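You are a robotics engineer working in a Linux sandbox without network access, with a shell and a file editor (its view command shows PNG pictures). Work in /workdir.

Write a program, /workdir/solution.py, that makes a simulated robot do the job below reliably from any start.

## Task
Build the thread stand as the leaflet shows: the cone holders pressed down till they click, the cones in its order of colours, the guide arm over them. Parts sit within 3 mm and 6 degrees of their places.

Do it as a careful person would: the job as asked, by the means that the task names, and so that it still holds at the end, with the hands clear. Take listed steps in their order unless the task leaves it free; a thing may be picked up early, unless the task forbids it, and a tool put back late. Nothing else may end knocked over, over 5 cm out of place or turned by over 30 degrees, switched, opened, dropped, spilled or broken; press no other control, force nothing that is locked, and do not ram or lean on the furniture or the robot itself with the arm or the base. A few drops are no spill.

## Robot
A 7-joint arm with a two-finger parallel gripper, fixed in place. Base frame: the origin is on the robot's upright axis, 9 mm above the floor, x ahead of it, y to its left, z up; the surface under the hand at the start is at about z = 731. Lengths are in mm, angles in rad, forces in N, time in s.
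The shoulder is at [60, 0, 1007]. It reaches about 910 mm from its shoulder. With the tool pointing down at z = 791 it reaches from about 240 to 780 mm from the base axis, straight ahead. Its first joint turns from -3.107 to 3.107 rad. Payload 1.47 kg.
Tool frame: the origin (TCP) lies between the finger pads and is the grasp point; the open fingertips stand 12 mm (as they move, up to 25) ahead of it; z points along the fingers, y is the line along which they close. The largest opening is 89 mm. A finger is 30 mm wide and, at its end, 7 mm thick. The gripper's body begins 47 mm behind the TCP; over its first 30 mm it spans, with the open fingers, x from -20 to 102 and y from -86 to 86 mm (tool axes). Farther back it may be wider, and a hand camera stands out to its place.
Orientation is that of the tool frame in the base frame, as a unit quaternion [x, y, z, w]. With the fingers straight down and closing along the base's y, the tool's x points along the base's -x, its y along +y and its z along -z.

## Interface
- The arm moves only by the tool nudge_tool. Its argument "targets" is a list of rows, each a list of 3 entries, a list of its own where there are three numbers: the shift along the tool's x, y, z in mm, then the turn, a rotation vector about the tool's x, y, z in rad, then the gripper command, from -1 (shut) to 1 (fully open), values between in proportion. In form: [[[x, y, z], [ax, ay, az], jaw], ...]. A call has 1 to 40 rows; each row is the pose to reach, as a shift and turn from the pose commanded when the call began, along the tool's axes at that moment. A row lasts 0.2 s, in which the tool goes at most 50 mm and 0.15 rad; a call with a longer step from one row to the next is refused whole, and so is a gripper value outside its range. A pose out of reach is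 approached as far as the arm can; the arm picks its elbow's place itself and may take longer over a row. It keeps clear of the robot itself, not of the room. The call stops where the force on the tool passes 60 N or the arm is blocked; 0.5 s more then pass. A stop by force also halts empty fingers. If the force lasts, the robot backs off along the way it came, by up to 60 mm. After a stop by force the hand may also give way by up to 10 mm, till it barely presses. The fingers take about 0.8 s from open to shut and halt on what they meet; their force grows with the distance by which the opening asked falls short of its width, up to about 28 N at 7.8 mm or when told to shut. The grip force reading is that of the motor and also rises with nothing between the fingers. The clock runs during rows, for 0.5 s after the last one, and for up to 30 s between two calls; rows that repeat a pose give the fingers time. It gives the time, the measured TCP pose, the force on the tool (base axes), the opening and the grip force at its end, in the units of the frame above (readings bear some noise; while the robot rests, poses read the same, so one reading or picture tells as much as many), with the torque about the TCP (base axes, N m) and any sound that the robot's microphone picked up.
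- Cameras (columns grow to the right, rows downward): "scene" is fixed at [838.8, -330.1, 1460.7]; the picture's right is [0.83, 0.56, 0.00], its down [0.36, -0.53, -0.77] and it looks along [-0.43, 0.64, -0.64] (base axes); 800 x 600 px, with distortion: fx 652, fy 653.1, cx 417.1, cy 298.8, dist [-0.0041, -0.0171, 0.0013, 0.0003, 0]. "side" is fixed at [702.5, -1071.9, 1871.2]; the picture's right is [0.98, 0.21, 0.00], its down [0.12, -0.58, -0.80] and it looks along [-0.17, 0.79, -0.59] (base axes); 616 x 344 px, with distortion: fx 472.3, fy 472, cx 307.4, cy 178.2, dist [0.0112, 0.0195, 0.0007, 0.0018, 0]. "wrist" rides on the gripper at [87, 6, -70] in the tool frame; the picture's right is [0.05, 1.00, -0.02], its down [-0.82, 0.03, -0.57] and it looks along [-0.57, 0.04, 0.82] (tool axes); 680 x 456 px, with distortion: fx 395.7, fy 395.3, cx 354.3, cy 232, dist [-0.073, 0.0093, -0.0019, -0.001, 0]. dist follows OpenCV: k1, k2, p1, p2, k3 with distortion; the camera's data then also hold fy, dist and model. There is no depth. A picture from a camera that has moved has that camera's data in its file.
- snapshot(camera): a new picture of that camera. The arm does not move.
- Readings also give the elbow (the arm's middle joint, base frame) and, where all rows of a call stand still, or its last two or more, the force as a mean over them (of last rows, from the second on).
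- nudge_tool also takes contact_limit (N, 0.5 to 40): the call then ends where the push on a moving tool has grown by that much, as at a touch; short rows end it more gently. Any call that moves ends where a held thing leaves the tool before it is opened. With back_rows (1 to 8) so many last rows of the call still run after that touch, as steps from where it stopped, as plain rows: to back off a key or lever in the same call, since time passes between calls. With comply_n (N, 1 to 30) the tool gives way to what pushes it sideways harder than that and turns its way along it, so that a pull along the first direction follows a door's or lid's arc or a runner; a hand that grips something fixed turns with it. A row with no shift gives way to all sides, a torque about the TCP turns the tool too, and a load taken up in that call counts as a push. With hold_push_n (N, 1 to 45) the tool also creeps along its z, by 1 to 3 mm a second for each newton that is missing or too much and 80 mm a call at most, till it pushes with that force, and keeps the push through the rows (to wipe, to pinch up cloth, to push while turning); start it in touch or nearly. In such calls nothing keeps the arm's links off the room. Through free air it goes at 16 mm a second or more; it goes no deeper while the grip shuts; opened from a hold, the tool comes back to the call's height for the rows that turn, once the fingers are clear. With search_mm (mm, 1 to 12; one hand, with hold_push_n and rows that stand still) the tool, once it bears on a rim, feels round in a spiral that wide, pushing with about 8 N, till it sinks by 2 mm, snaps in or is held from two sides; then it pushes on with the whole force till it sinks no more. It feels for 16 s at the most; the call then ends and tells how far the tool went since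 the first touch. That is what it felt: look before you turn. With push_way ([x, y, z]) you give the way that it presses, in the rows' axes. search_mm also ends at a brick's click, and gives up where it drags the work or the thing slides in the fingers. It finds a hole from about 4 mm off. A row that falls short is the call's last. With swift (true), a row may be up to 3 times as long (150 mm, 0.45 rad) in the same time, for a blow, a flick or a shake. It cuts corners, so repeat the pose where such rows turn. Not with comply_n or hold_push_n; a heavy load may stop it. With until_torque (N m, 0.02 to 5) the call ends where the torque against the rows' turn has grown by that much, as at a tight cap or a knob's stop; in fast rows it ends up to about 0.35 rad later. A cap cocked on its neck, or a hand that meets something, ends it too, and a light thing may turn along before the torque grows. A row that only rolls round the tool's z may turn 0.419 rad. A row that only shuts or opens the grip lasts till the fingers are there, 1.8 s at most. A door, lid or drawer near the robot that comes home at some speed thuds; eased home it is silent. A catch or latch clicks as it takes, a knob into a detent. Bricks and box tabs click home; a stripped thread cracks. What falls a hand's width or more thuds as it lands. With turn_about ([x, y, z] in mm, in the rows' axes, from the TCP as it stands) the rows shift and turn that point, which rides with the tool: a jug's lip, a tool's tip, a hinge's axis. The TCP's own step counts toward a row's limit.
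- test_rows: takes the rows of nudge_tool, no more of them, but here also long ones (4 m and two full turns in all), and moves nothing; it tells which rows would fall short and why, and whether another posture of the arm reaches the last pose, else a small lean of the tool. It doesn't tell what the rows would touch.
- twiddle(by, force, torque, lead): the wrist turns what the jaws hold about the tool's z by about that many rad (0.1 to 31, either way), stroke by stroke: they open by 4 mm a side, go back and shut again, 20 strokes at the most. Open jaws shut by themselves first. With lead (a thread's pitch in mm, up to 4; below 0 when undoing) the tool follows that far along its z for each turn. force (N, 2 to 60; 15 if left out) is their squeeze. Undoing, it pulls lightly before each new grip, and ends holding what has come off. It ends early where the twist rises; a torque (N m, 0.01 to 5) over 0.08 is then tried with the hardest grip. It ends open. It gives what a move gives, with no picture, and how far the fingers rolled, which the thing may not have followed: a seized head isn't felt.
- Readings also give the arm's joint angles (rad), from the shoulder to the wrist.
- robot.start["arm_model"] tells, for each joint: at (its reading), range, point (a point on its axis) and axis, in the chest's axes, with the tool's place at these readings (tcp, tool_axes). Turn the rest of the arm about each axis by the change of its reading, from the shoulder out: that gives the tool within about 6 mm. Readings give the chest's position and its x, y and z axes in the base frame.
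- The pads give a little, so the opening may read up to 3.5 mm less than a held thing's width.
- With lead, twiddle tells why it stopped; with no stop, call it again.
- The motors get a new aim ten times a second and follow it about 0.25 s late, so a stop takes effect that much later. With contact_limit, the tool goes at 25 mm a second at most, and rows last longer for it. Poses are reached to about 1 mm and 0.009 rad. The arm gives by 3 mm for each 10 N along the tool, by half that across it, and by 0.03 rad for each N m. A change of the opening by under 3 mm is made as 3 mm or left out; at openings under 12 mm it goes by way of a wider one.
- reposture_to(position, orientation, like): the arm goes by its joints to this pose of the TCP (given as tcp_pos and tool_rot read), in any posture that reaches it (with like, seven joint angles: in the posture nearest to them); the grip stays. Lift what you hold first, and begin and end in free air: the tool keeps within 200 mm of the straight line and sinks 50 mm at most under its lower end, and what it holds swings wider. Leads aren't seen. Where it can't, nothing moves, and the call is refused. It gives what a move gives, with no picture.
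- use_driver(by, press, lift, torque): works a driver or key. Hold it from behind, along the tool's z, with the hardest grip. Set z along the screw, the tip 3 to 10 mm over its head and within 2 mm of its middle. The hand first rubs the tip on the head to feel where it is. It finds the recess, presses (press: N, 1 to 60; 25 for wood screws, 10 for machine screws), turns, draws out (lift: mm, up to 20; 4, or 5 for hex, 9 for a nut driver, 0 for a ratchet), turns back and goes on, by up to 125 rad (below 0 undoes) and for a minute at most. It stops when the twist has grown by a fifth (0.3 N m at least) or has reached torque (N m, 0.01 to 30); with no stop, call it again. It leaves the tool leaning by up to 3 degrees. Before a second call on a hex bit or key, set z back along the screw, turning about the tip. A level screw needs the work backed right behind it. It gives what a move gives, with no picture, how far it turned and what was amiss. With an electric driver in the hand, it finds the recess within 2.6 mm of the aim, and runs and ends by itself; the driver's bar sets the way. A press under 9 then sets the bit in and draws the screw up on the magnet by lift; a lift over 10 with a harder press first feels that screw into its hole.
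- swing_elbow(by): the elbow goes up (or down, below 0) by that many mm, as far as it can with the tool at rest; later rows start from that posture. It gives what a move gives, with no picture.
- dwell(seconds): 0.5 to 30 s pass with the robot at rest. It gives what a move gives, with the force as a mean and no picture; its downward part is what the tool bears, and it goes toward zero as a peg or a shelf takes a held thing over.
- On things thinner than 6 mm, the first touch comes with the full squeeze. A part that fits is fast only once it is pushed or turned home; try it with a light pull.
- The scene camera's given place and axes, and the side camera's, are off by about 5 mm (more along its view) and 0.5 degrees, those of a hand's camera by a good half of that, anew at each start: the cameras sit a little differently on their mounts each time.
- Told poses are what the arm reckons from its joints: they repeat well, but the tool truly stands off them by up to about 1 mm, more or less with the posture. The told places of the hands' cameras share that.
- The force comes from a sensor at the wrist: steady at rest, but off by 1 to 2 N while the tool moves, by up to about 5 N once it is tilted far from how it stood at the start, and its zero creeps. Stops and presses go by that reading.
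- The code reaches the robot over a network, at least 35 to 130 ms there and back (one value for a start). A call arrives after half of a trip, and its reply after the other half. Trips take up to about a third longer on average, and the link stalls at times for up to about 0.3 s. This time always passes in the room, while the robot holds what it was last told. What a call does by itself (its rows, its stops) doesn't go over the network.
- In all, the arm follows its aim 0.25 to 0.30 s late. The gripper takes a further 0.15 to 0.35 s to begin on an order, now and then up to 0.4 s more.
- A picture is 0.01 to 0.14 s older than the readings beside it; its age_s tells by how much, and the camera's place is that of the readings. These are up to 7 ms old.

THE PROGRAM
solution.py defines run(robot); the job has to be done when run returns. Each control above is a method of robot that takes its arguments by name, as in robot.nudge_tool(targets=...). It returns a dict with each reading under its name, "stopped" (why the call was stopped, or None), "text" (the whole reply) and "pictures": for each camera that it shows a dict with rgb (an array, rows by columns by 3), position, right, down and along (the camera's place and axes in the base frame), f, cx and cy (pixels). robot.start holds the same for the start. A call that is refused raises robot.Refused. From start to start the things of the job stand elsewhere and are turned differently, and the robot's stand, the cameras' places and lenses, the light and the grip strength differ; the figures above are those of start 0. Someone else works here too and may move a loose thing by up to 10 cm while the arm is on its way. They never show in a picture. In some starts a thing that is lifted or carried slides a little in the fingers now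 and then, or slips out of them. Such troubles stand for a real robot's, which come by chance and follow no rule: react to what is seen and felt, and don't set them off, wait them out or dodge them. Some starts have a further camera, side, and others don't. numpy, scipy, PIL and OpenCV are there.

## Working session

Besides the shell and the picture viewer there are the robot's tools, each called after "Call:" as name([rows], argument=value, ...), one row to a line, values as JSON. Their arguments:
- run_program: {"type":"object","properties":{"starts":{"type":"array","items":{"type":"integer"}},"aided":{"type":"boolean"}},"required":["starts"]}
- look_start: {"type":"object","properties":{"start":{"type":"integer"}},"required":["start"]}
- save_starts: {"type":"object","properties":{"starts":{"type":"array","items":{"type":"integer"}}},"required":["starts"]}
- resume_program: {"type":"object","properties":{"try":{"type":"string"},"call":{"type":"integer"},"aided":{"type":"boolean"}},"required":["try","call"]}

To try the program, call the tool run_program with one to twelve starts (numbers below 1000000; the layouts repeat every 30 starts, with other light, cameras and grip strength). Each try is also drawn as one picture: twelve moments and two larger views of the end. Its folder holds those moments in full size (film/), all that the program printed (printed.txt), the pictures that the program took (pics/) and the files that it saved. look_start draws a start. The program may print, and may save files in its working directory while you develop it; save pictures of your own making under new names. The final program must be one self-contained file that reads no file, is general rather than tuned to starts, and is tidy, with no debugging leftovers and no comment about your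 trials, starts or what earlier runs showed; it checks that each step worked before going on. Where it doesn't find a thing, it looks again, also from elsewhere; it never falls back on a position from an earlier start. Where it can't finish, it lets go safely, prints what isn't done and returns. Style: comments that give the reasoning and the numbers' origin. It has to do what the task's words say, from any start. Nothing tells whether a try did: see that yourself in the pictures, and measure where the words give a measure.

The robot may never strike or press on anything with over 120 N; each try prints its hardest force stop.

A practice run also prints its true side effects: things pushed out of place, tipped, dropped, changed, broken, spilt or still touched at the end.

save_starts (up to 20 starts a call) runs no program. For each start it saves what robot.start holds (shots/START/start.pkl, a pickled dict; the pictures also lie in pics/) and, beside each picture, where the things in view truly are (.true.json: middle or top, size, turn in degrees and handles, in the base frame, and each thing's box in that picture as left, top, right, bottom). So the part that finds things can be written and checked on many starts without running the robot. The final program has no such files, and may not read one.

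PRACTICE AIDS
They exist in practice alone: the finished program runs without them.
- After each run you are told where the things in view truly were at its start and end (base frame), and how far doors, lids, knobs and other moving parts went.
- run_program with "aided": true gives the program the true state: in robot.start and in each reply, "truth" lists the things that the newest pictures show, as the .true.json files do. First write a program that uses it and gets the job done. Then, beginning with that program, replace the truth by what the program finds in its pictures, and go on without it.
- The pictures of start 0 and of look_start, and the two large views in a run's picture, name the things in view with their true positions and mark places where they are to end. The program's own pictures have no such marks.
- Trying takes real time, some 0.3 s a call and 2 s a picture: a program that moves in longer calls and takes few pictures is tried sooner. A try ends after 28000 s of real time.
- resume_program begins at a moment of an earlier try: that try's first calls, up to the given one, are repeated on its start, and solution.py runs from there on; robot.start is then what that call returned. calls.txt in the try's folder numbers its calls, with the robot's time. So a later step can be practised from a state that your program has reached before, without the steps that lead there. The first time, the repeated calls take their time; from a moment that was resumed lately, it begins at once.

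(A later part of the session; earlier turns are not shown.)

```bash
cd /workdir && cat src/80_job.py; tail -5 solution.py
```

```text
# ---------------------------------------------------------------- the job

class Job:
    def __init__(self, robot):
        self.arm, self.scene, self.plan, self.tint = Arm(robot), None, None, None
        self.searches = 0       # each search looks from other places than the one before
        # The scene camera is aimed at the work; the task gives the bench's height to about 1 cm.
        camera = robot.start["pictures"]["scene"]
        eye, along = np.array(camera["position"]), np.array(camera["along"])
        self.middle = eye + along * (740 - eye[2]) / along[2]

    # ---- looking

    def look(self):
        view = self.arm.look()
        view.paint = paints(view, self.tint)
        return view

    def travel(self, goal, least_height=OVER_ALL):
        # A load goes slower, so that it isn't thrown far should it slip.
        step = 28.0 if self.scene.held else 45.0
        self.arm.glide(self.plan.route(goal, least_height, step), step)
        self.arm.raise_elbow()

    def rise(self):
        """Up to where the joints may swing the hand freely, well above the mast."""
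        if self.scene:
            self.travel(self.plan.raised(self.arm.aim, 370))
        else:
            self.arm.shift(max(0, self.middle[2] + 390 - self.arm.aim.p[2]) * UP)

    def untwist(self):
        """Bring the arm back to its plain posture if strong leans have turned it out of it."""
        arm = self.arm
        if arm.twisted():
            with contextlib.suppress(Trouble):
                self.rise()
            azimuth = arm.azimuth(arm.tool.p)
            arm.repose(Pose(arm.place(450, azimuth, max(arm.tool.p[2], self.scene.floor + 420)),
                            hand_axes(azimuth)))

    def overview(self, round_=0):
        """Five pictures that cover the bench; each round takes them from other places."""
        arm, views = self.arm, []
        self.rise()
        for offset in np.linspace(-0.9, 0.9, 5):
            azimuth = arm.azimuth(self.middle) + offset + (0, 0.22, -0.22)[round_ % 3]
            radius = 420 + 100 * offset ** 2 + (0, 90, -50)[round_ % 3]
            # A lean of 0.55 rad points the camera nearly straight down.
            arm.repose(Pose(arm.place(radius, azimuth, self.middle[2] + 540),
                            hand_axes(azimuth, 0.55)))
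            views.append(arm.look())
        self.tint = bench_tint(views, self.middle)
        for view in views:
            view.paint = paints(view, self.tint)
        return views

    def survey(self):
        """Find the base, the leaflet and the parts, and calibrate the camera on the base."""
        views = []
        for round_ in range(3):
            views += self.overview(round_)
            top = find_top(views, self.middle)
            base = find_base(views, self.middle[2], lambda point: within(top, point) > 0)
            if base is None:
                continue
            self.scene = scene = Scene(top, base)
            self.plan = Planner(self.arm, scene)
            scene.leaflet = find_leaflet(views, base.pose([0, 260, 0]), base.pose.yaw)
            scene.take_stock(views, calibrated=False)
            if scene.leaflet and not any(map(scene.lacking, COUNT)):
                break
        if not self.scene or not self.scene.leaflet or self.scene.lacking("mast"):
            raise Trouble("the pictures don't show the base, the leaflet and the mast")
        # The far pictures tell the base's size from its distance.
        far = [v for v in views if v.inside(v.project(scene.base.corners())).mean() > 0.7]
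        self.calibrate(far)
        for view in views:
            view.remount(self.arm.mount)
        scene.take_stock(views, calibrated=True)
        [REC(v, b) for v in views for b in scene.bodies()]

    def calibrate(self, far):
        """Look at the base from four sides, and from more till one fit suits the pictures."""
        arm, scene, close = self.arm, self.scene, []
        for spin, lean, height in ((0, 0.45, 230), (1.5, 0.15, 200), (0, 0, 160), (-1.5, 0.15, 200),
                                   (1.0, 0.3, 300), (-1.0, 0.3, 300), (0.4, 0.2, 320), (0, 0.5, 330)):
            goal = Pose(scene.base.pose([0, 20, height]),
                        hand_axes(scene.base.pose.yaw + np.pi / 2 + spin, lean))
            if arm.reaches(goal) and arm.room(goal, WIDE_OPEN, scene.obstacles(), scene.floor) > 25:
                self.travel(goal)
                close.append(self.look())
                if len(close) >= 4:
                    scene.base = calibrate(scene.base, close + far, arm.mount)
                    LOG("CALIB", scene.base.pose.p, scene.base.scale, np.array([support(scene.base, [v]) for v in close]), self.arm.mount)
                    if support(scene.base, close) > 0.55:
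                        return
        if support(scene.base, close) < 0.4:
            raise Trouble("the pictures of the base don't agree")

    def read_order(self):
        """The cones' order on the leaflet, which has to read the same from two places."""
        leaflet, readings = self.scene.leaflet, []
        heading = leaflet.pose.yaw + np.pi / 2
        for aside, back, height in ((0, 250, 400), (-90, 220, 370), (-150, 200, 340),
                                    (60, 280, 420), (-60, 180, 330)):
            place = leaflet.pose([aside, 0, 0]) - back * level(heading) + height * UP
            self.travel(self.plan.raised(Pose(place, hand_axes(heading, 1.1)), 0))
            view = self.look()
            page = find_leaflet([view], leaflet.pose.p, leaflet.pose.yaw, coarse=False) or leaflet
            readings.append(read_leaflet(view, page))
            LOG("ORDER", readings[-1]); REC(view, page)
            if readings[-1] and readings.count(readings[-1]) == 2:
                return readings[-1]
        if sum(r is not None for r in readings) == 1:
            return next(filter(None, readings))
        raise Trouble("the cones' order can't be read from the leaflet")

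    def look_round(self, point):
        """Look at the place from three sides, and find anew all that lacks."""
        arm, scene, views = self.arm, self.scene, []
        self.untwist()
        self.searches += 1
        radius = np.clip(arm.radius(point) - 30, 350, 660)
        for side in range(3):
            out, aside, _ = 95 * level(2 * np.pi / 3 * side + self.searches)
            azimuth = arm.azimuth(point) + aside / radius
            goal = Pose(arm.place(radius + out, azimuth, scene.floor + 330),
                        hand_axes(azimuth, 0.5 - out / 400))
            while arm.room(goal, WIDE_OPEN, scene.obstacles(), scene.floor, scene.held) < 30:
                goal = goal.shifted(20 * UP)
            self.travel(self.plan.raised(goal, 0))
            views.append(self.look())
        self.update(views, point)

    def update(self, views, point):
        scene = self.scene
        scene.find_stand(views)
        scene.forget_gone(views)
        for kind in filter(scene.lacking, COUNT):
            if kind == "mast":
                scene.add_mast(views, dropped_at=point)
                part = (scene.of_kind("mast") or [None])[0]  # LOG
            else:
                part = find_anew(views, scene.model(kind), scene.on_bench, scene.bodies())
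                scene.loose += [part] if part else []
            LOG("ANEW", kind, part and (part.middle(), part.pose.tilt)); [REC(v, part) for v in views]

    def seek(self, kind, point):
        """Look for a part round this place, then all over the bench."""
        self.look_round(point)
        if self.scene.lacking(kind):
            self.update(self.overview(self.searches), point)

    # ---- taking and letting go

    def choose(self, kind, slot):
        """The part that is best to take, its goals, and whether they are its seat."""
        scene, plan = self.scene, self.plan
        parts, goals = scene.of_kind(kind), plan.seat_goals(kind, slot)
        # What has fallen on the stand is in the way of the others.
        on_stand = [part for part in parts if scene.base.distance(part.corners()).min() < 15
                    and not scene.stands(part)]
        for choice in (on_stand, parts):
            costs = [(plan.grasp(part, goals) or [np.inf])[0] for part in choice]
            if min(costs, default=np.inf) < np.inf:
                return choice[int(np.argmin(costs))], goals, True
            for part in choice:
                for stopover in plan.stopovers(part):
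                    if plan.grasp(part, stopover):
                        return part, stopover, False
        scene.loose = [part for part in scene.loose if part not in parts]    # to be sought again
        raise Trouble("it lies where the hand can't take it" if parts else "no picture shows it")

    def pick(self, part, goals):
        """Look at the part from above and again between the fingers, then take it."""
        arm, scene, plan = self.arm, self.scene, self.plan
        top = part.corners()[:, 2].max() - scene.floor
        self.untwist()
        self.travel(plan.raised(plan.grasp(part, goals)[1], max(OVER_ALL, top + 45)))
        view = self.look()
        part = scene.sight(part, view, 9)
        if scene.forget_gone([view]):
            raise Trouble("the picture shows that something near it has moved")
        grasp = plan.grasp(part, goals)
        if not grasp:
            raise Trouble("there is no room for the hand")
        tool, width = grasp[1], grip_width(part)
        LOG("GRASP", part.kind, arm.coordinates(tool), grasp[0])
        arm.set_opening(width + 18)
        self.travel(plan.raised(tool, top + 15), top + 15)
        if arm.lower(tool, 6) and arm.tool.p[2] > tool.p[2] + 2:
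            raise Trouble("the fingers met something on their way down")
        view = self.look()
        part = scene.sight(part, view, 4)
        scene.loose.remove(part)
        if scene.stands(part) and part.kind != "mast":
            # Its apparent size here, at a known height, later tells how far it has slid.
            part = refine(part, [view], [2, 2, 0, 0, 0, 0.03 * (part.kind in SYMMETRY), 0.02])
        self.shut_on(part)
        scene.held = plan.in_hand(part, arm.tool)

    def shut_on(self, part):
        arm, width = self.arm, grip_width(part)
        arm.grip(0)
        LOG("GRIP", width, arm.opening, arm.reply["grasp_force"])
        # The pads give by 3.5 mm, and the foam by up to half its width.
        if not (0.35 * width if part.kind == "cushion" else width - 6) < arm.opening < width + 6:
            raise Lost(f"the fingers closed to {arm.opening:.0f} mm, not on its {width:.0f} mm")

    def let_go(self, clear):
        """Open a little, as neighbours stand close, and rise till the hand is this high."""
        arm = self.arm
        arm.grip(grip_width(self.scene.held) + 12)
        self.scene.held = None
        arm.glide([arm.aim.shifted(20 * UP), self.plan.raised(arm.aim.shifted(20 * UP), clear)], 30)
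        arm.set_opening(WIDE_OPEN)

    def aim_at(self, goals):
        setting = self.plan.setting(self.scene.held, goals, self.scene.obstacles())
        if not setting:
            raise Trouble("as it sits in the fingers, the hand has no room to put it down")
        return setting

    def set_down(self, goals):
        """Put the held part on the bench, by touch, and look at how it came to rest."""
        arm, scene = self.arm, self.scene
        tool, drop = self.aim_at(goals)
        self.travel(tool.shifted(40 * UP), 60)
        with contextlib.suppress(Trouble):
            scene.sight_held(self.look())
            tool, drop = self.aim_at(goals)
        self.travel(tool.shifted(20 * UP), 20)
        arm.lower(tool.shifted((drop or -2) * UP), 3, 2.0)
        self.let_go(OVER_ALL)
        self.look_round(tool.p)

    def put_aside(self):
        """Draw the held part off any pin that it may be on, and put it on the bench."""
        arm, held = self.arm, self.scene.held
        arm.glide([self.plan.raised(arm.aim.shifted(30 * UP), OVER_ALL)], 30)
        self.untwist()
        stopovers = self.plan.stopovers(held.moved(arm.tool @ held.pose))
        self.set_down([goal for goals in stopovers for goal in goals])

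    # ---- putting a part in its place

    def line_up(self, slot):
        """Hold the part over its pin or hole, and measure both in one picture."""
        arm, scene, kind = self.arm, self.scene, self.scene.held.kind
        for attempt in range(4):
            tool, drop = self.aim_at(self.plan.seat_goals(kind, slot))
            over = tool.shifted((scene.stroke(kind) + 22) * UP)
            if scene.held.shape is SHAPES["mast"]:
                # Its foot's near edge is to show against the middle of the socket's hole.
                mouth = scene.base.world([0, SOCKET_Y, SOCKET_TOP])
                sight, ahead = (over @ arm.lens).p - mouth, np.cross(UP, tool.R[:, 1])
                over = over.shifted((22 * sight @ ahead / sight[2] - MAST_HALF) * ahead)
            self.travel(over, 60)
            view = self.look()
            # A hand that leans far may not see the stand, which is then measured from above.
            if not scene.sight_stand(view, scene.sight_held(view)) and attempt == 0:
                self.look_round(scene.base.pose.p)
                continue
            tool, drop = self.aim_at(self.plan.seat_goals(kind, slot))
            # If it has swung far, the hand has to lean differently and looks again from there.
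            if norm(turn_of(tool.R @ arm.aim.R.T)) < 0.15:
                return tool, drop
        raise Trouble("it can't be lined up with the stand")

    def thread(self, slot):
        """Bring the held part 10 mm onto its pin or into its hole. Gives the setting's plan."""
        arm, kind = self.arm, self.scene.held.kind
        stroke = self.scene.stroke(kind)
        # The chamfers take up 2 mm, so further tries go round the measured place at 2.5 mm.
        offsets = [0 * UP] + [2.5 * level(a * np.pi / 3) for a in (0, 3, 1, 4, 2, 5)]
        if kind == "mast":
            offsets += [x * level(0) for x in (5, -5, 8, -8)]    # the way in which it could swing
        for offset in offsets:
            tool, drop = self.line_up(slot)
            tool = tool.shifted(about_z(bearing(np.cross(UP, tool.R[:, 1]))) @ offset)
            if kind == "cushion":
                tool = tool.shifted(self.feel_depth(tool.shifted(stroke * UP)))
                if self.ease_on(tool.shifted(stroke * UP)):
                    return tool, drop
            else:
                arm.glide([tool.shifted((stroke + 12) * UP), tool.shifted((stroke + 5) * UP)])
                # A chamfer needs up to 10 N to push the arm aside.
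                arm.lower(tool.shifted((stroke - 10) * UP), 10, 1.5)
                if arm.tool.p[2] < tool.p[2] + stroke - 5:
                    return tool, drop
            LOG("RIM", arm.tool.p[2] - tool.p[2] - stroke, offset)
            arm.shift(15 * UP)
        raise Trouble("it bears on something instead of sliding on")

    def feel_depth(self, tip):
        """How far the pose is off in which a cushion should meet the tip of its pin.

        A squeezed cushion's size doesn't tell its distance from the camera, so the error lies
        along the line of sight. Its height shows when the pin touches beside the hole.
        """
        arm = self.arm
        beside = tip.shifted(10 * np.cross(UP, tip.R[:, 1]))
        arm.glide([beside.shifted(12 * UP), beside.shifted(6 * UP)])
        touched = arm.lower(beside.shifted(-7 * UP), 1.5, 0.7)
        early = arm.tool.p[2] - tip.p[2] if touched else 0
        sight = (tip @ arm.lens).p - (tip @ self.scene.held.pose).p
        error = early * sight / sight[2]
        LOG("FEEL", early, touched, arm.force)
        arm.glide([arm.aim.shifted(4 * UP), tip.shifted(error + 4 * UP)])
        return error

    def ease_on(self, tip):
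        """Get a cushion over its pin, from the pose in which it meets the tip; True if it went.

        Squeezed, its hole is too narrow, and out of a light grip it creeps in a few seconds. So
        the grip eases only here, as the pin takes over.
        """
        arm, scene = self.arm, self.scene
        pin_top = (tip @ scene.held.pose).p[2]
        arm.lower(tip, 4, 1.0)
        arm.set_opening(grip_width(scene.held) - 5)
        for depth in (5, 10, 16):
            # Foam that springs back loses touch with the pads for a moment.
            with contextlib.suppress(Lost):
                arm.lower(tip.shifted(-depth * UP), 12, 1.0)
        with contextlib.suppress(Trouble):     # if it isn't in the fingers, it has slid down
            if scene.sight_held(self.look()).pose.p[2] > pin_top - 4:
                self.shut_on(scene.held)
                return False
        return True

    def press_till_click(self, home):
        """Aim deeper and deeper; the arm's give turns that into a push of up to about 55 N."""
        arm = self.arm
        for beyond in (4, 8, 12, 16, 20, 24):
            stopped = arm.follow(arm.line(arm.aim, home.shifted(-beyond * UP), 1.2))
            LOG("PRESS", beyond, arm.tool.p - home.p, arm.force, arm.heard)
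            if stopped or self.clicked():
                break
        arm.follow([arm.aim.at_height(arm.tool.p[2])])

    def clicked(self):
        return "snap" in self.arm.heard or "click" in self.arm.heard

    def insert(self, slot):
        arm, scene, kind = self.arm, self.scene, self.scene.held.kind
        tool, drop = self.thread(slot)
        if drop or kind == "cushion":
            with contextlib.suppress(Lost):     # the pin guides it from here on
                arm.lower(tool.shifted(drop * UP), 12)
        elif kind == "holder":
            # Its catch begins to bear 13 mm above the seat.
            arm.lower(tool.shifted(16 * UP), 15)
            self.press_till_click(tool)
        else:
            arm.lower(tool.shifted(8 * UP), 15)
            arm.lower(tool.shifted(-10 * UP), 12, 1.2)
        LOG("OVER SEAT", arm.tool.p - tool.p, drop)
        top = scene.seat(kind, slot).p[2] + HEIGHT[kind] * scene.base.scale - scene.floor
        self.let_go(max(top + 30, OVER_ALL))
        if tool.R[2, 2] > -0.85:
            self.face_seat(kind, slot)

    def press_from_above(self, kind, slot, height):
        """Push down a part that sits too high, with the fingertips on either side of its pin."""
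        arm, seat = self.arm, self.scene.seat(kind, slot)
        gap = {"mast": 0, "guide": 0, "holder": 14, "dish": 48}.get(kind, 18)
        top = seat.p + HEIGHT[kind] * self.scene.base.scale * UP
        home = Pose(top + tip_ahead(gap) * UP, hand_axes(seat.yaw + np.pi / 2))
        self.untwist()
        self.travel(self.plan.raised(home.shifted((height + 25) * UP), OVER_ALL))
        arm.grip(gap)
        arm.lower(home.shifted((height + 3) * UP), 10)
        if kind == "holder":
            self.press_till_click(home)
        else:
            arm.lower(home.shifted(-5 * UP), 15, 1.2)
        arm.glide([self.plan.raised(home.shifted(40 * UP), OVER_ALL)], 30)
        arm.grip(WIDE_OPEN)

    def face_seat(self, kind, slot):
        """Go to where the camera has a plain view of the seat."""
        seat = self.scene.seat(kind, slot)
        place = seat.p + (HEIGHT[kind] * self.scene.base.scale + 70) * UP
        self.untwist()
        self.travel(self.plan.raised(Pose(place, hand_axes(seat.yaw + np.pi / 2, 0.1)), OVER_ALL))

    def is_seated(self, kind, slot):
        """Whether the part is seen in its place, if need be after pressing it down."""
        scene = self.scene
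        for attempt in range(3):
            view = self.look()
            scene.sight_stand(view, Body(kind, scene.seat(kind, slot), scene.base.scale))
            height = scene.height_over_seat(kind, slot, view)
            if height is None:
                return False
            if height < 3 and (kind != "holder" or self.clicked()):
                scene.add_built(kind, slot, view)
                return True
            if attempt < 2:
                self.press_from_above(kind, slot, height)
        raise Stuck(f"it stays {height:.0f} mm above its seat" if height >= 3 else
                    "no click was heard")

    def recover(self, kind, slot, trouble):
        """Get the hand free and empty, and find out where things are now."""
        arm, scene = self.arm, self.scene
        where = arm.tool.p
        if isinstance(trouble, Lost) or arm.reply["grasp_force"] < 1 or arm.opening < 5:
            scene.held = None
        if scene.held:
            self.put_aside()
            return False
        arm.grip(max(arm.opening, grip_width(scene.model(kind)) + 12))
        arm.glide([self.plan.raised(arm.aim.shifted(40 * UP), OVER_ALL)], 30)
        arm.set_opening(WIDE_OPEN)
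        if norm((where - scene.seat(kind, slot).p)[:2]) < 40:
            self.face_seat(kind, slot)
            if self.is_seated(kind, slot):
                return True
        self.seek(kind, where)
        return False

    def mount(self, kind, slot):
        """Put one part in its place, starting over after each mishap."""
        trouble = None
        self.arm.heard = ""
        for _ in range(10):
            try:
                if trouble and self.recover(kind, slot, trouble):
                    return
                trouble = None
                part, goals, direct = self.choose(kind, slot)
                self.pick(part, goals)
                if not direct:
                    self.set_down(goals)
                    continue
                self.insert(slot)
                if self.is_seated(kind, slot):
                    return
                raise Lost("the picture doesn't show it in its place")
            except Trouble as error:
                trouble = error
                print(f"{NAME[kind]}: {trouble}")
        raise Stuck(trouble or "it can't be brought to its seat")

    def withdraw(self):
        """Leave the hand empty, open and well above the bench."""
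        arm, scene = self.arm, self.scene
        with contextlib.suppress(Trouble, arm.robot.Refused):
            if scene and scene.held:
                self.put_aside()
        with contextlib.suppress(Trouble, arm.robot.Refused):
            arm.grip(min(arm.opening + 25, WIDE_OPEN))
            self.rise()


def run(robot):
    job = Job(robot)
    slots = (-1, 0, 1)
    steps = [(kind, slot) for kind in ("dish", "cushion", "holder") for slot in slots]
    steps += list(zip(CONES, slots)) + [("mast", 0), ("guide", 0)]
    try:
        job.survey()
        steps[9:12] = zip(job.read_order(), slots)
        while steps:
            LOG("=====", *steps[0])
            job.mount(*steps[0])
            steps.pop(0)
        print("The thread stand is built.")
    except (Trouble, Stuck, robot.Refused) as error:
        print(f"Stopped: {error}. Not mounted: {', '.join(NAME[kind] for kind, _ in steps)}.")
    job.withdraw()
    LOG('PRINT', *a)
    if a[0][:3] in ('Sto', 'The'): _bi.print(a[0][:70])
Job.mount, Arm.follow, Arm.look = _m, _f2, _l2
SEED = 1
```

Call:
run_program(starts=[15,26,89], aided=true)

```text
start 15: the program ran to its end; ended at 1310 s after 662 calls; force stops 0; side effects: none; picture: runs/021_start15/film.png
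truly, at the start (base frame, mm): spool dish middle [378.0, 202.0, 740.0], turned 173.0 degrees; spool cushion middle [408.0, 412.0, 739.0], turned -138.0 degrees; gold topstitch cone middle [433.0, -215.0, 789.0], turned -11.0 degrees; spool dish middle [497.0, 228.0, 740.0], turned 2.0 degrees; spool cushion middle [643.0, 174.0, 739.0], turned -101.0 degrees; rust topstitch cone middle [520.0, -220.0, 789.0], turned -22.0 degrees; spool dish middle [353.0, 86.0, 740.0], turned -117.0 degrees; spool cushion middle [309.0, 394.0, 739.0], turned 110.0 degrees; navy topstitch cone middle [664.0, -93.0, 789.0], turned -51.0 degrees; square mast middle [617.0, -205.0, 870.0], turned -67.0 degrees; thread guide arm middle [579.0, 338.0, 750.0], turned -74.0 degrees; cone holder middle [399.0, -351.0, 756.0], turned -54.0 degrees; cone holder middle [391.0, -13.0, 756.0], turned 176.0 degrees; cone holder middle [724.0, -308.0, 756.0], turned 110.0 degrees; thread stand base middle [523.0, 18.0, 782.0], turned -82.0 degrees; mast rest middle [617.0, -205.0, 753.0], turned -69.0 degrees
truly, at the end (base frame, mm): spool dish middle [489.0, 108.0, 754.0], turned 61.0 degrees; spool cushion middle [502.0, 16.0, 758.0], turned 52.0 degrees; gold topstitch cone middle [490.0, 108.0, 818.0], turned -67.0 degrees; spool dish middle [515.0, -75.0, 754.0], turned 34.0 degrees; spool cushion middle [515.0, -75.0, 758.0], turned 159.0 degrees; rust topstitch cone middle [502.0, 16.0, 818.0], turned -78.0 degrees; spool dish middle [502.0, 16.0, 754.0], turned 135.0 degrees; spool cushion middle [489.0, 107.0, 758.0], turned -95.0 degrees; navy topstitch cone middle [515.0, -74.0, 818.0], turned -127.0 degrees; square mast middle [579.0, -12.0, 876.0], turned -156.0 degrees;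 thread guide arm middle [579.0, 338.0, 750.0], turned -74.0 degrees; cone holder middle [514.0, -75.0, 784.0], turned 61.0 degrees; cone holder middle [489.0, 107.0, 785.0], turned 50.0 degrees; cone holder middle [502.0, 16.0, 785.0], turned -15.0 degrees
Stopped: the fingers closed to 0 mm, not on its 14 mm. Not mounted: ma

start 26: the program ran to its end; ended at 646 s after 322 calls; force stops 0; side effects: none; picture: runs/021_start26/film.png
truly, at the start (base frame, mm): spool dish middle [367.0, 200.0, 742.0], turned -129.0 degrees; spool cushion middle [405.0, 90.0, 742.0], turned -43.0 degrees; gold topstitch cone middle [628.0, -147.0, 791.0], turned 62.0 degrees; spool dish middle [319.0, 48.0, 742.0], turned 55.0 degrees; spool cushion middle [630.0, 46.0, 742.0], turned 93.0 degrees; rust topstitch cone middle [451.0, -386.0, 791.0], turned -144.0 degrees; spool dish middle [311.0, 263.0, 742.0], turned 124.0 degrees; spool cushion middle [333.0, -138.0, 742.0], turned 98.0 degrees; navy topstitch cone middle [405.0, -489.0, 791.0], turned 82.0 degrees; square mast middle [700.0, -260.0, 870.0], turned -12.0 degrees; thread guide arm middle [463.0, 328.0, 752.0], turned -119.0 degrees; cone holder middle [342.0, -307.0, 758.0], turned -166.0 degrees; cone holder middle [336.0, -406.0, 758.0], turned 82.0 degrees; cone holder middle [628.0, -416.0, 758.0], turned 128.0 degrees; thread stand base middle [486.0, -118.0, 784.0], turned -71.0 degrees
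truly, at the end (base frame, mm): spool dish middle [435.0, -39.0, 756.0], turned 67.0 degrees; spool cushion middle [436.0, -40.0, 760.0], turned -134.0 degrees; gold topstitch cone middle [628.0, -147.0, 791.0], turned 62.0 degrees; spool dish middle [495.0, -209.0, 756.0], turned -159.0 degrees; spool cushion middle [495.0, -209.0, 760.0], turned 153.0 degrees; rust topstitch cone middle [451.0, -386.0, 791.0], turned -144.0 degrees; spool dish middle [466.0, -124.0, 756.0], turned 8.0 degrees; spool cushion middle [466.0, -125.0, 760.0], turned 79.0 degrees; navy topstitch cone middle [405.0, -489.0, 791.0], turned 82.0 degrees; square mast middle [700.0, -260.0, 870.0], turned -12.0 degrees; thread guide arm middle [463.0, 328.0, 752.0], turned -119.0 degrees; cone holder middle [436.0, -39.0, 786.0], turned -175.0 degrees; cone holder middle [465.0, -125.0, 786.0], turned -29.0 degrees; cone holder middle [544.0, -169.0, 768.0], turned -11.0 degrees; thread stand base middle [486.0, -117.0, 784.0], turned -71.0 degrees
Stopped: it lies where the hand can't take it. Not mounted: cone holde

start 89: the program ran to its end; ended at 768 s after 376 calls; force stops 0; side effects: none; picture: runs/021_start89/film.png
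truly, at the start (base frame, mm): spool dish middle [202.0, 397.0, 741.0], turned -70.0 degrees; spool cushion middle [245.0, 532.0, 740.0], turned 109.0 degrees; gold topstitch cone middle [795.0, 295.0, 790.0], turned 61.0 degrees; spool dish middle [370.0, 218.0, 741.0], turned -114.0 degrees; spool cushion middle [85.0, 479.0, 740.0], turned -155.0 degrees; rust topstitch cone middle [544.0, 113.0, 790.0], turned -3.0 degrees; spool dish middle [150.0, 605.0, 741.0], turned 126.0 degrees; spool cushion middle [-20.0, 567.0, 740.0], turned -19.0 degrees; navy topstitch cone middle [457.0, 110.0, 790.0], turned -113.0 degrees; square mast middle [670.0, 358.0, 871.0], turned -39.0 degrees; thread guide arm middle [193.0, 707.0, 751.0], turned -49.0 degrees; cone holder middle [316.0, 310.0, 757.0], turned 30.0 degrees; cone holder middle [542.0, 210.0, 757.0], turned 155.0 degrees; cone holder middle [781.0, 127.0, 757.0], turned 151.0 degrees; thread stand base middle [419.0, 377.0, 783.0], turned -48.0 degrees; mast rest middle [678.0, 337.0, 754.0], turned -53.0 degrees
truly, at the end (base frame, mm): spool dish middle [341.0, 430.0, 755.0], turned 166.0 degrees; spool cushion middle [403.0, 362.0, 759.0], turned -49.0 degrees; gold topstitch cone middle [341.0, 431.0, 819.0], turned -9.0 degrees; spool dish middle [463.0, 294.0, 755.0], turned 133.0 degrees; spool cushion middle [464.0, 293.0, 759.0], turned -15.0 degrees; rust topstitch cone middle [402.0, 363.0, 819.0], turned -64.0 degrees; spool dish middle [402.0, 363.0, 755.0], turned 27.0 degrees; spool cushion middle [341.0, 430.0, 759.0], turned -179.0 degrees; navy topstitch cone middle [464.0, 294.0, 819.0], turned -177.0 degrees; square mast middle [449.0, 403.0, 877.0], turned 132.0 degrees; thread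 guide arm middle [425.0, 382.0, 993.0], turned -48.0 degrees; cone holder middle [402.0, 362.0, 786.0], turned -27.0 degrees; cone holder middle [341.0, 431.0, 785.0], turned 34.0 degrees; cone holder middle [463.0, 294.0, 785.0], turned 93.0 degrees; thread stand base middle [419.0, 377.0, 783.0], turned -48.0 degrees; thread stand leaflet middle [492.0, 695.0, 868.0], turned -35.0 degrees
The thread stand is built.
```

```bash
cd /workdir && cat rep.py lg.sh; python3 rep.py 021 "DROP|ANEW|TRUE|PRINT|CRASH|CALIB|STAND MOVED" 170
```

```text
import sys,glob,re
for d in sorted(glob.glob(f'/workdir/runs/{sys.argv[1]}_*'),key=lambda d:int(d.split('start')[1])):
    print('##',d.split('/')[-1]);step=''
    for n,l in enumerate(open(d+'/log.txt'),1):
        if l[:5]=='=====':step=l[6:].strip()
        if re.search(sys.argv[2],step+'|'+l):print(n,step,'|',re.sub(' +',' ',l.strip())[:int(sys.argv[3]) if len(sys.argv)>3 else 150])
# lg.sh run pattern nlines
grep -n "" runs/$1/log.txt | sed -n "/$2/,\$p" | grep -v "ROUTE\|raise_elbow\|repose<\| miss " | sed 's/  */ /g; s/ q3 [-0-9.]*//; s/<[a-z_<]* \[/ [/' | cut -c1-${4:-150} | head -$3
## 021_start15
27  | CALIB [500.98 14.62 735.41] 1.056 [0.71 0.77 0.74 0.7 ] [ 1.06 1.54 3.47 -0. -0. -0. ]
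72 dish -1 | DROP [457.9 175.7 872.1]
73 dish -1 | PRINT dish: dropped
96 dish -1 | ANEW dish (array([510.31, 240.94, 740.95]), 3.141592653589793)
97 dish -1 | TRUE ((510, 241, 740), 180)
140 dish 0 | DROP [369.5 81.9 870.5]
141 dish 0 | PRINT dish: dropped
165 dish 0 | ANEW dish (array([353.91, 86.04, 740.95]), 0.0)
166 dish 0 | TRUE ((353, 86, 740), 0)
241 dish 1 | ANEW dish (array([396.92, 297.1 , 740.95]), 0.0)
242 dish 1 | TRUE ((396, 297, 740), 0)
258 dish 1 | DROP [478.2 -28.7 875.6]
259 dish 1 | PRINT dish: dropped
288 dish 1 | ANEW dish (array([422.91, 26.69, 740.95]), 0.0)
289 dish 1 | TRUE ((422, 27, 740), 0)
332 cushion -1 | DROP [437.8 363.1 870.8]
333 cushion -1 | PRINT cushion: dropped
351 cushion -1 | ANEW cushion (array([433.3 , 367.36, 740.48]), 0.0)
352 cushion -1 | TRUE ((433, 367, 739), 0)
367 cushion -1 | PRINT cushion: it slipped out of the fingers
386 cushion -1 | ANEW cushion (array([446.28, 343.79, 740.48]), 0.0)
387 cushion -1 | TRUE ((446, 344, 739), 0)
402 cushion -1 | PRINT cushion: it slipped out of the fingers
420 cushion -1 | ANEW cushion (array([450.51, 228.04, 740.48]), 0.0)
421 cushion -1 | TRUE ((450, 228, 739), 0)
510 cushion 1 | DROP [644.1 173.9 870.9]
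511 cushion 1 | PRINT cushion: dropped
530 cushion 1 | ANEW cushion (array([644.86, 174.07, 740.48]), 0.0)
531 cushion 1 | TRUE ((644, 174, 739), 0)
582 holder -1 | DROP [513.5 -70.3 911.1]
583 holder -1 | PRINT cone holder: dropped
608 holder -1 | ANEW holder (array([ 529.17, -169.31, 753.56]), 1.6707963267948966)
609 holder -1 | TRUE ((528, -170, 751), 97)
720 holder 1 | ANEW holder (array([ 522.91, -361.29, 753.56]), 1.6707963267948966)
721 holder 1 | TRUE ((523, -362, 751), 97)
763 holder 1 | ANEW holder (array([ 525.61, -362.67, 753.56]), 1.6707963267948966)
764 holder 1 | TRUE ((525, -363, 751), 97)
806 holder 1 | ANEW holder (array([ 524.63, -363.04, 753.56]), 1.6707963267948966)
807 holder 1 | TRUE ((524, -363, 751), 97)
849 holder 1 | ANEW holder (array([ 524.88, -362.38, 753.56]), 1.6707963267948966)
850 holder 1 | TRUE ((525, -363, 751), 97)
892 holder 1 | ANEW holder (array([ 527.31, -362.62, 753.56]), 1.6707963267948966)
893 holder 1 | TRUE ((527, -363, 751), 97)
908 holder 1 | PRINT cone holder: it slipped out of the fingers
931 holder 1 | ANEW holder (array([ 623.5 , -447.34, 753.56]), 1.6707963267948966)
932 holder 1 | TRUE ((623, -448, 751), 97)
975 holder 1 | ANEW holder (array([ 572.31, -400.28, 753.56]), 1.6707963267948966)
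976 holder 1 | TRUE ((572, -400, 751), 97)
1008 holder 1 | PRINT cone holder: the arm fell short of its goal
1124 mast 0 | DROP [ 569. 16.5 1061.3]
1125 mast 0 | PRINT mast: dropped
1149 mast 0 | ANEW mast (array([753.77, 25.61, 744.31]), 1.5804268917881348)
1150 mast 0 | TRUE ((579, -12, 876), 0)
1151 mast 0 | PRINT mast: it lies where the hand can't take it
1170 mast 0 | ANEW mast None
1171 mast 0 | TRUE ((579, -12, 876), 0)
1192 mast 0 | ANEW mast (array([423.63, 673.96, 741.73]), 1.5745462973205777)
1193 mast 0 | TRUE ((579, -12, 876), 0)
1208 mast 0 | PRINT mast: the fingers closed to 0 mm, not on its 14 mm
1222 mast 0 | ANEW mast None
1223 mast 0 | TRUE ((579, -12, 876), 0)
1239 mast 0 | ANEW mast None
1240 mast 0 | TRUE ((579, -12, 876), 0)
1241 mast 0 | PRINT mast: no picture shows it
1255 mast 0 | ANEW mast None
1256 mast 0 | TRUE ((579, -12, 876), 0)
1276 mast 0 | ANEW mast (array([392.41, 666.03, 741.61]), 1.572248552180624)
1277 mast 0 | TRUE ((579, -12, 876), 0)
1292 mast 0 | PRINT mast: the fingers closed to 0 mm, not on its 14 mm
1307 mast 0 | ANEW mast (array([702.65, 706.92, 743.05]), 1.5721845338820053)
1308 mast 0 | TRUE ((579, -12, 876), 0)
1309 mast 0 | PRINT mast: it lies where the hand can't take it
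1324 mast 0 | ANEW mast (array([566.66, 691.77, 741.9 ]), 1.5725353791091743)
1325 mast 0 | TRUE ((579, -12, 876), 0)
1326 mast 0 | PRINT mast: it lies where the hand can't take it
1343 mast 0 | ANEW mast (array([431.27, 676.44, 741.82]), 1.5713167604974665)
1344 mast 0 | TRUE ((579, -12, 876), 0)
1357 mast 0 | PRINT mast: the fingers closed to 0 mm, not on its 14 mm
1375 mast 0 | ANEW mast (array([435.33, 676.24, 741.74]), 1.57393759166011)
1376 mast 0 | TRUE ((579, -12, 876), 0)
1389 mast 0 | PRINT mast: the fingers closed to 0 mm, not on its 14 mm
1406 mast 0 | ANEW mast (array([404.59, 677.85, 743.67]), 1.5690614393066167)
1407 mast 0 | TRUE ((579, -12, 876), 0)
1420 mast 0 | PRINT mast: the fingers closed to 0 mm, not on its 14 mm
1421 mast 0 | PRINT Stopped: the fingers closed to 0 mm, not on its 14 mm. Not mounted: mast, guide arm.
## 021_start26
29  | CALIB [ 465.18 -125.95 737.74] 1.038 [0.78 0.74 0.83 0.67] [-0.95 -0.93 4.18 0. 0. 0. ]
74 dish -1 | DROP [396.8 -0.3 874.8]
75 dish -1 | PRINT dish: dropped
98 dish -1 | ANEW dish (array([373.42, 19.59, 743.19]), 0.0)
99 dish -1 | TRUE ((373, 20, 742), 0)
231 cushion 0 | DROP [ 391.7 -137.3 874.9]
232 cushion 0 | PRINT cushion: dropped
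251 cushion 0 | ANEW cushion (array([ 362.91, -136.6 , 742.72]), 0.0)
252 cushion 0 | TRUE ((363, -136, 742), 0)
339 holder -1 | DROP [492.6 -93.2 893.4]
340 holder -1 | PRINT cone holder: dropped
369 holder -1 | ANEW holder (array([ 543.76, -169.99, 768.18]), 1.6909848351626813)
370 holder -1 | TRUE ((544, -169, 768), 97)
419 holder 0 | DROP [ 381.5 -351.3 889.3]
420 holder 0 | PRINT cone holder: dropped
446 holder 0 | ANEW holder (array([ 359.47, -421.97, 758.71]), 0.0)
447 holder 0 | TRUE ((360, -422, 758), 0)
482 holder 1 | PRINT cone holder: it lies where the hand can't take it
512 holder 1 | ANEW holder (array([ 544.05, -170.31, 767.21]), 1.6672737784585512)
513 holder 1 | TRUE ((544, -169, 768), 97)
514 holder 1 | PRINT cone holder: it lies where the hand can't take it
542 holder 1 | ANEW holder (array([ 543.86, -169.8 , 767.89]), 1.6880641194967452)
543 holder 1 | TRUE ((544, -169, 768), 97)
544 holder 1 | PRINT cone holder: it lies where the hand can't take it
573 holder 1 | ANEW holder (array([ 543.81, -170.14, 767.95]), 1.6926780763071787)
574 holder 1 | TRUE ((544, -169, 768), 97)
575 holder 1 | PRINT cone holder: it lies where the hand can't take it
606 holder 1 | ANEW holder (array([ 543.56, -169.94, 768.28]), 1.7030364741477821)
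607 holder 1 | TRUE ((544, -169, 768), 97)
608 holder 1 | PRINT cone holder: it lies where the hand can't take it
638 holder 1 | ANEW holder (array([ 544.03, -169.62, 766.99]), 1.711166311194028)
639 holder 1 | TRUE ((544, -169, 768), 97)
640 holder 1 | PRINT cone holder: it lies where the hand can't take it
671 holder 1 | ANEW holder (array([ 543.67, -170.44, 768.42]), 1.6966538631987538)
672 holder 1 | TRUE ((544, -169, 768), 97)
673 holder 1 | PRINT cone holder: it lies where the hand can't take it
706 holder 1 | ANEW holder (array([ 543.73, -170.13, 768.34]), 1.6858206668218945)
707 holder 1 | TRUE ((544, -169, 768), 97)
708 holder 1 | PRINT cone holder: it lies where the hand can't take it
735 holder 1 | ANEW holder (array([ 543.8 , -169.75, 768.24]), 1.6971140615607319)
736 holder 1 | TRUE ((544, -169, 768), 97)
737 holder 1 | PRINT cone holder: it lies where the hand can't take it
765 holder 1 | ANEW holder (array([ 543.84, -170.21, 767.75]), 1.6862912832517725)
766 holder 1 | TRUE ((544, -169, 768), 97)
767 holder 1 | PRINT cone holder: it lies where the hand can't take it
768 holder 1 | PRINT Stopped: it lies where the hand can't take it. Not mounted: cone holder, gold cone, rust cone, navy cone, mast, guide arm.
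## 021_start89
29  | CALIB [403.04 361.02 736.33] 1.051 [0.71 0.67 0.7 0.59] [-1.04 -0.54 0.48 0. 0. 0.01]
158 cushion -1 | DROP [263. 460.6 876.2]
159 cushion -1 | PRINT cushion: dropped
177 cushion -1 | ANEW cushion (array([238.22, 467.47, 741.37]), 0.0)
178 cushion -1 | TRUE ((237, 468, 740), 0)
229 cushion 0 | DROP [245.8 497.6 848.9]
230 cushion 0 | PRINT cushion: dropped
248 cushion 0 | ANEW cushion (array([244.58, 532.64, 741.37]), 0.0)
249 cushion 0 | TRUE ((244, 534, 740), 0)
284 cushion 0 | PRINT cushion: the picture doesn't show it in its place
313 cushion 0 | ANEW cushion (array([372.29, 419.67, 765.86]), 0.43716650475083557)
314 cushion 0 | TRUE ((372, 421, 766), 152)
594 mast 0 | DROP [ 547.8 393.5 1063.9]
595 mast 0 | PRINT mast: dropped
614 mast 0 | ANEW mast (array([701.51, 418.74, 744.1 ]), 1.5858966229133027)
615 mast 0 | TRUE ((701, 421, 742), 90)
653 mast 0 | ANEW mast (array([699.98, 101.95, 742.66]), 1.5709720900478155)
654 mast 0 | TRUE ((701, 103, 742), 90)
738 guide 0 | PRINT The thread stand is built.
```

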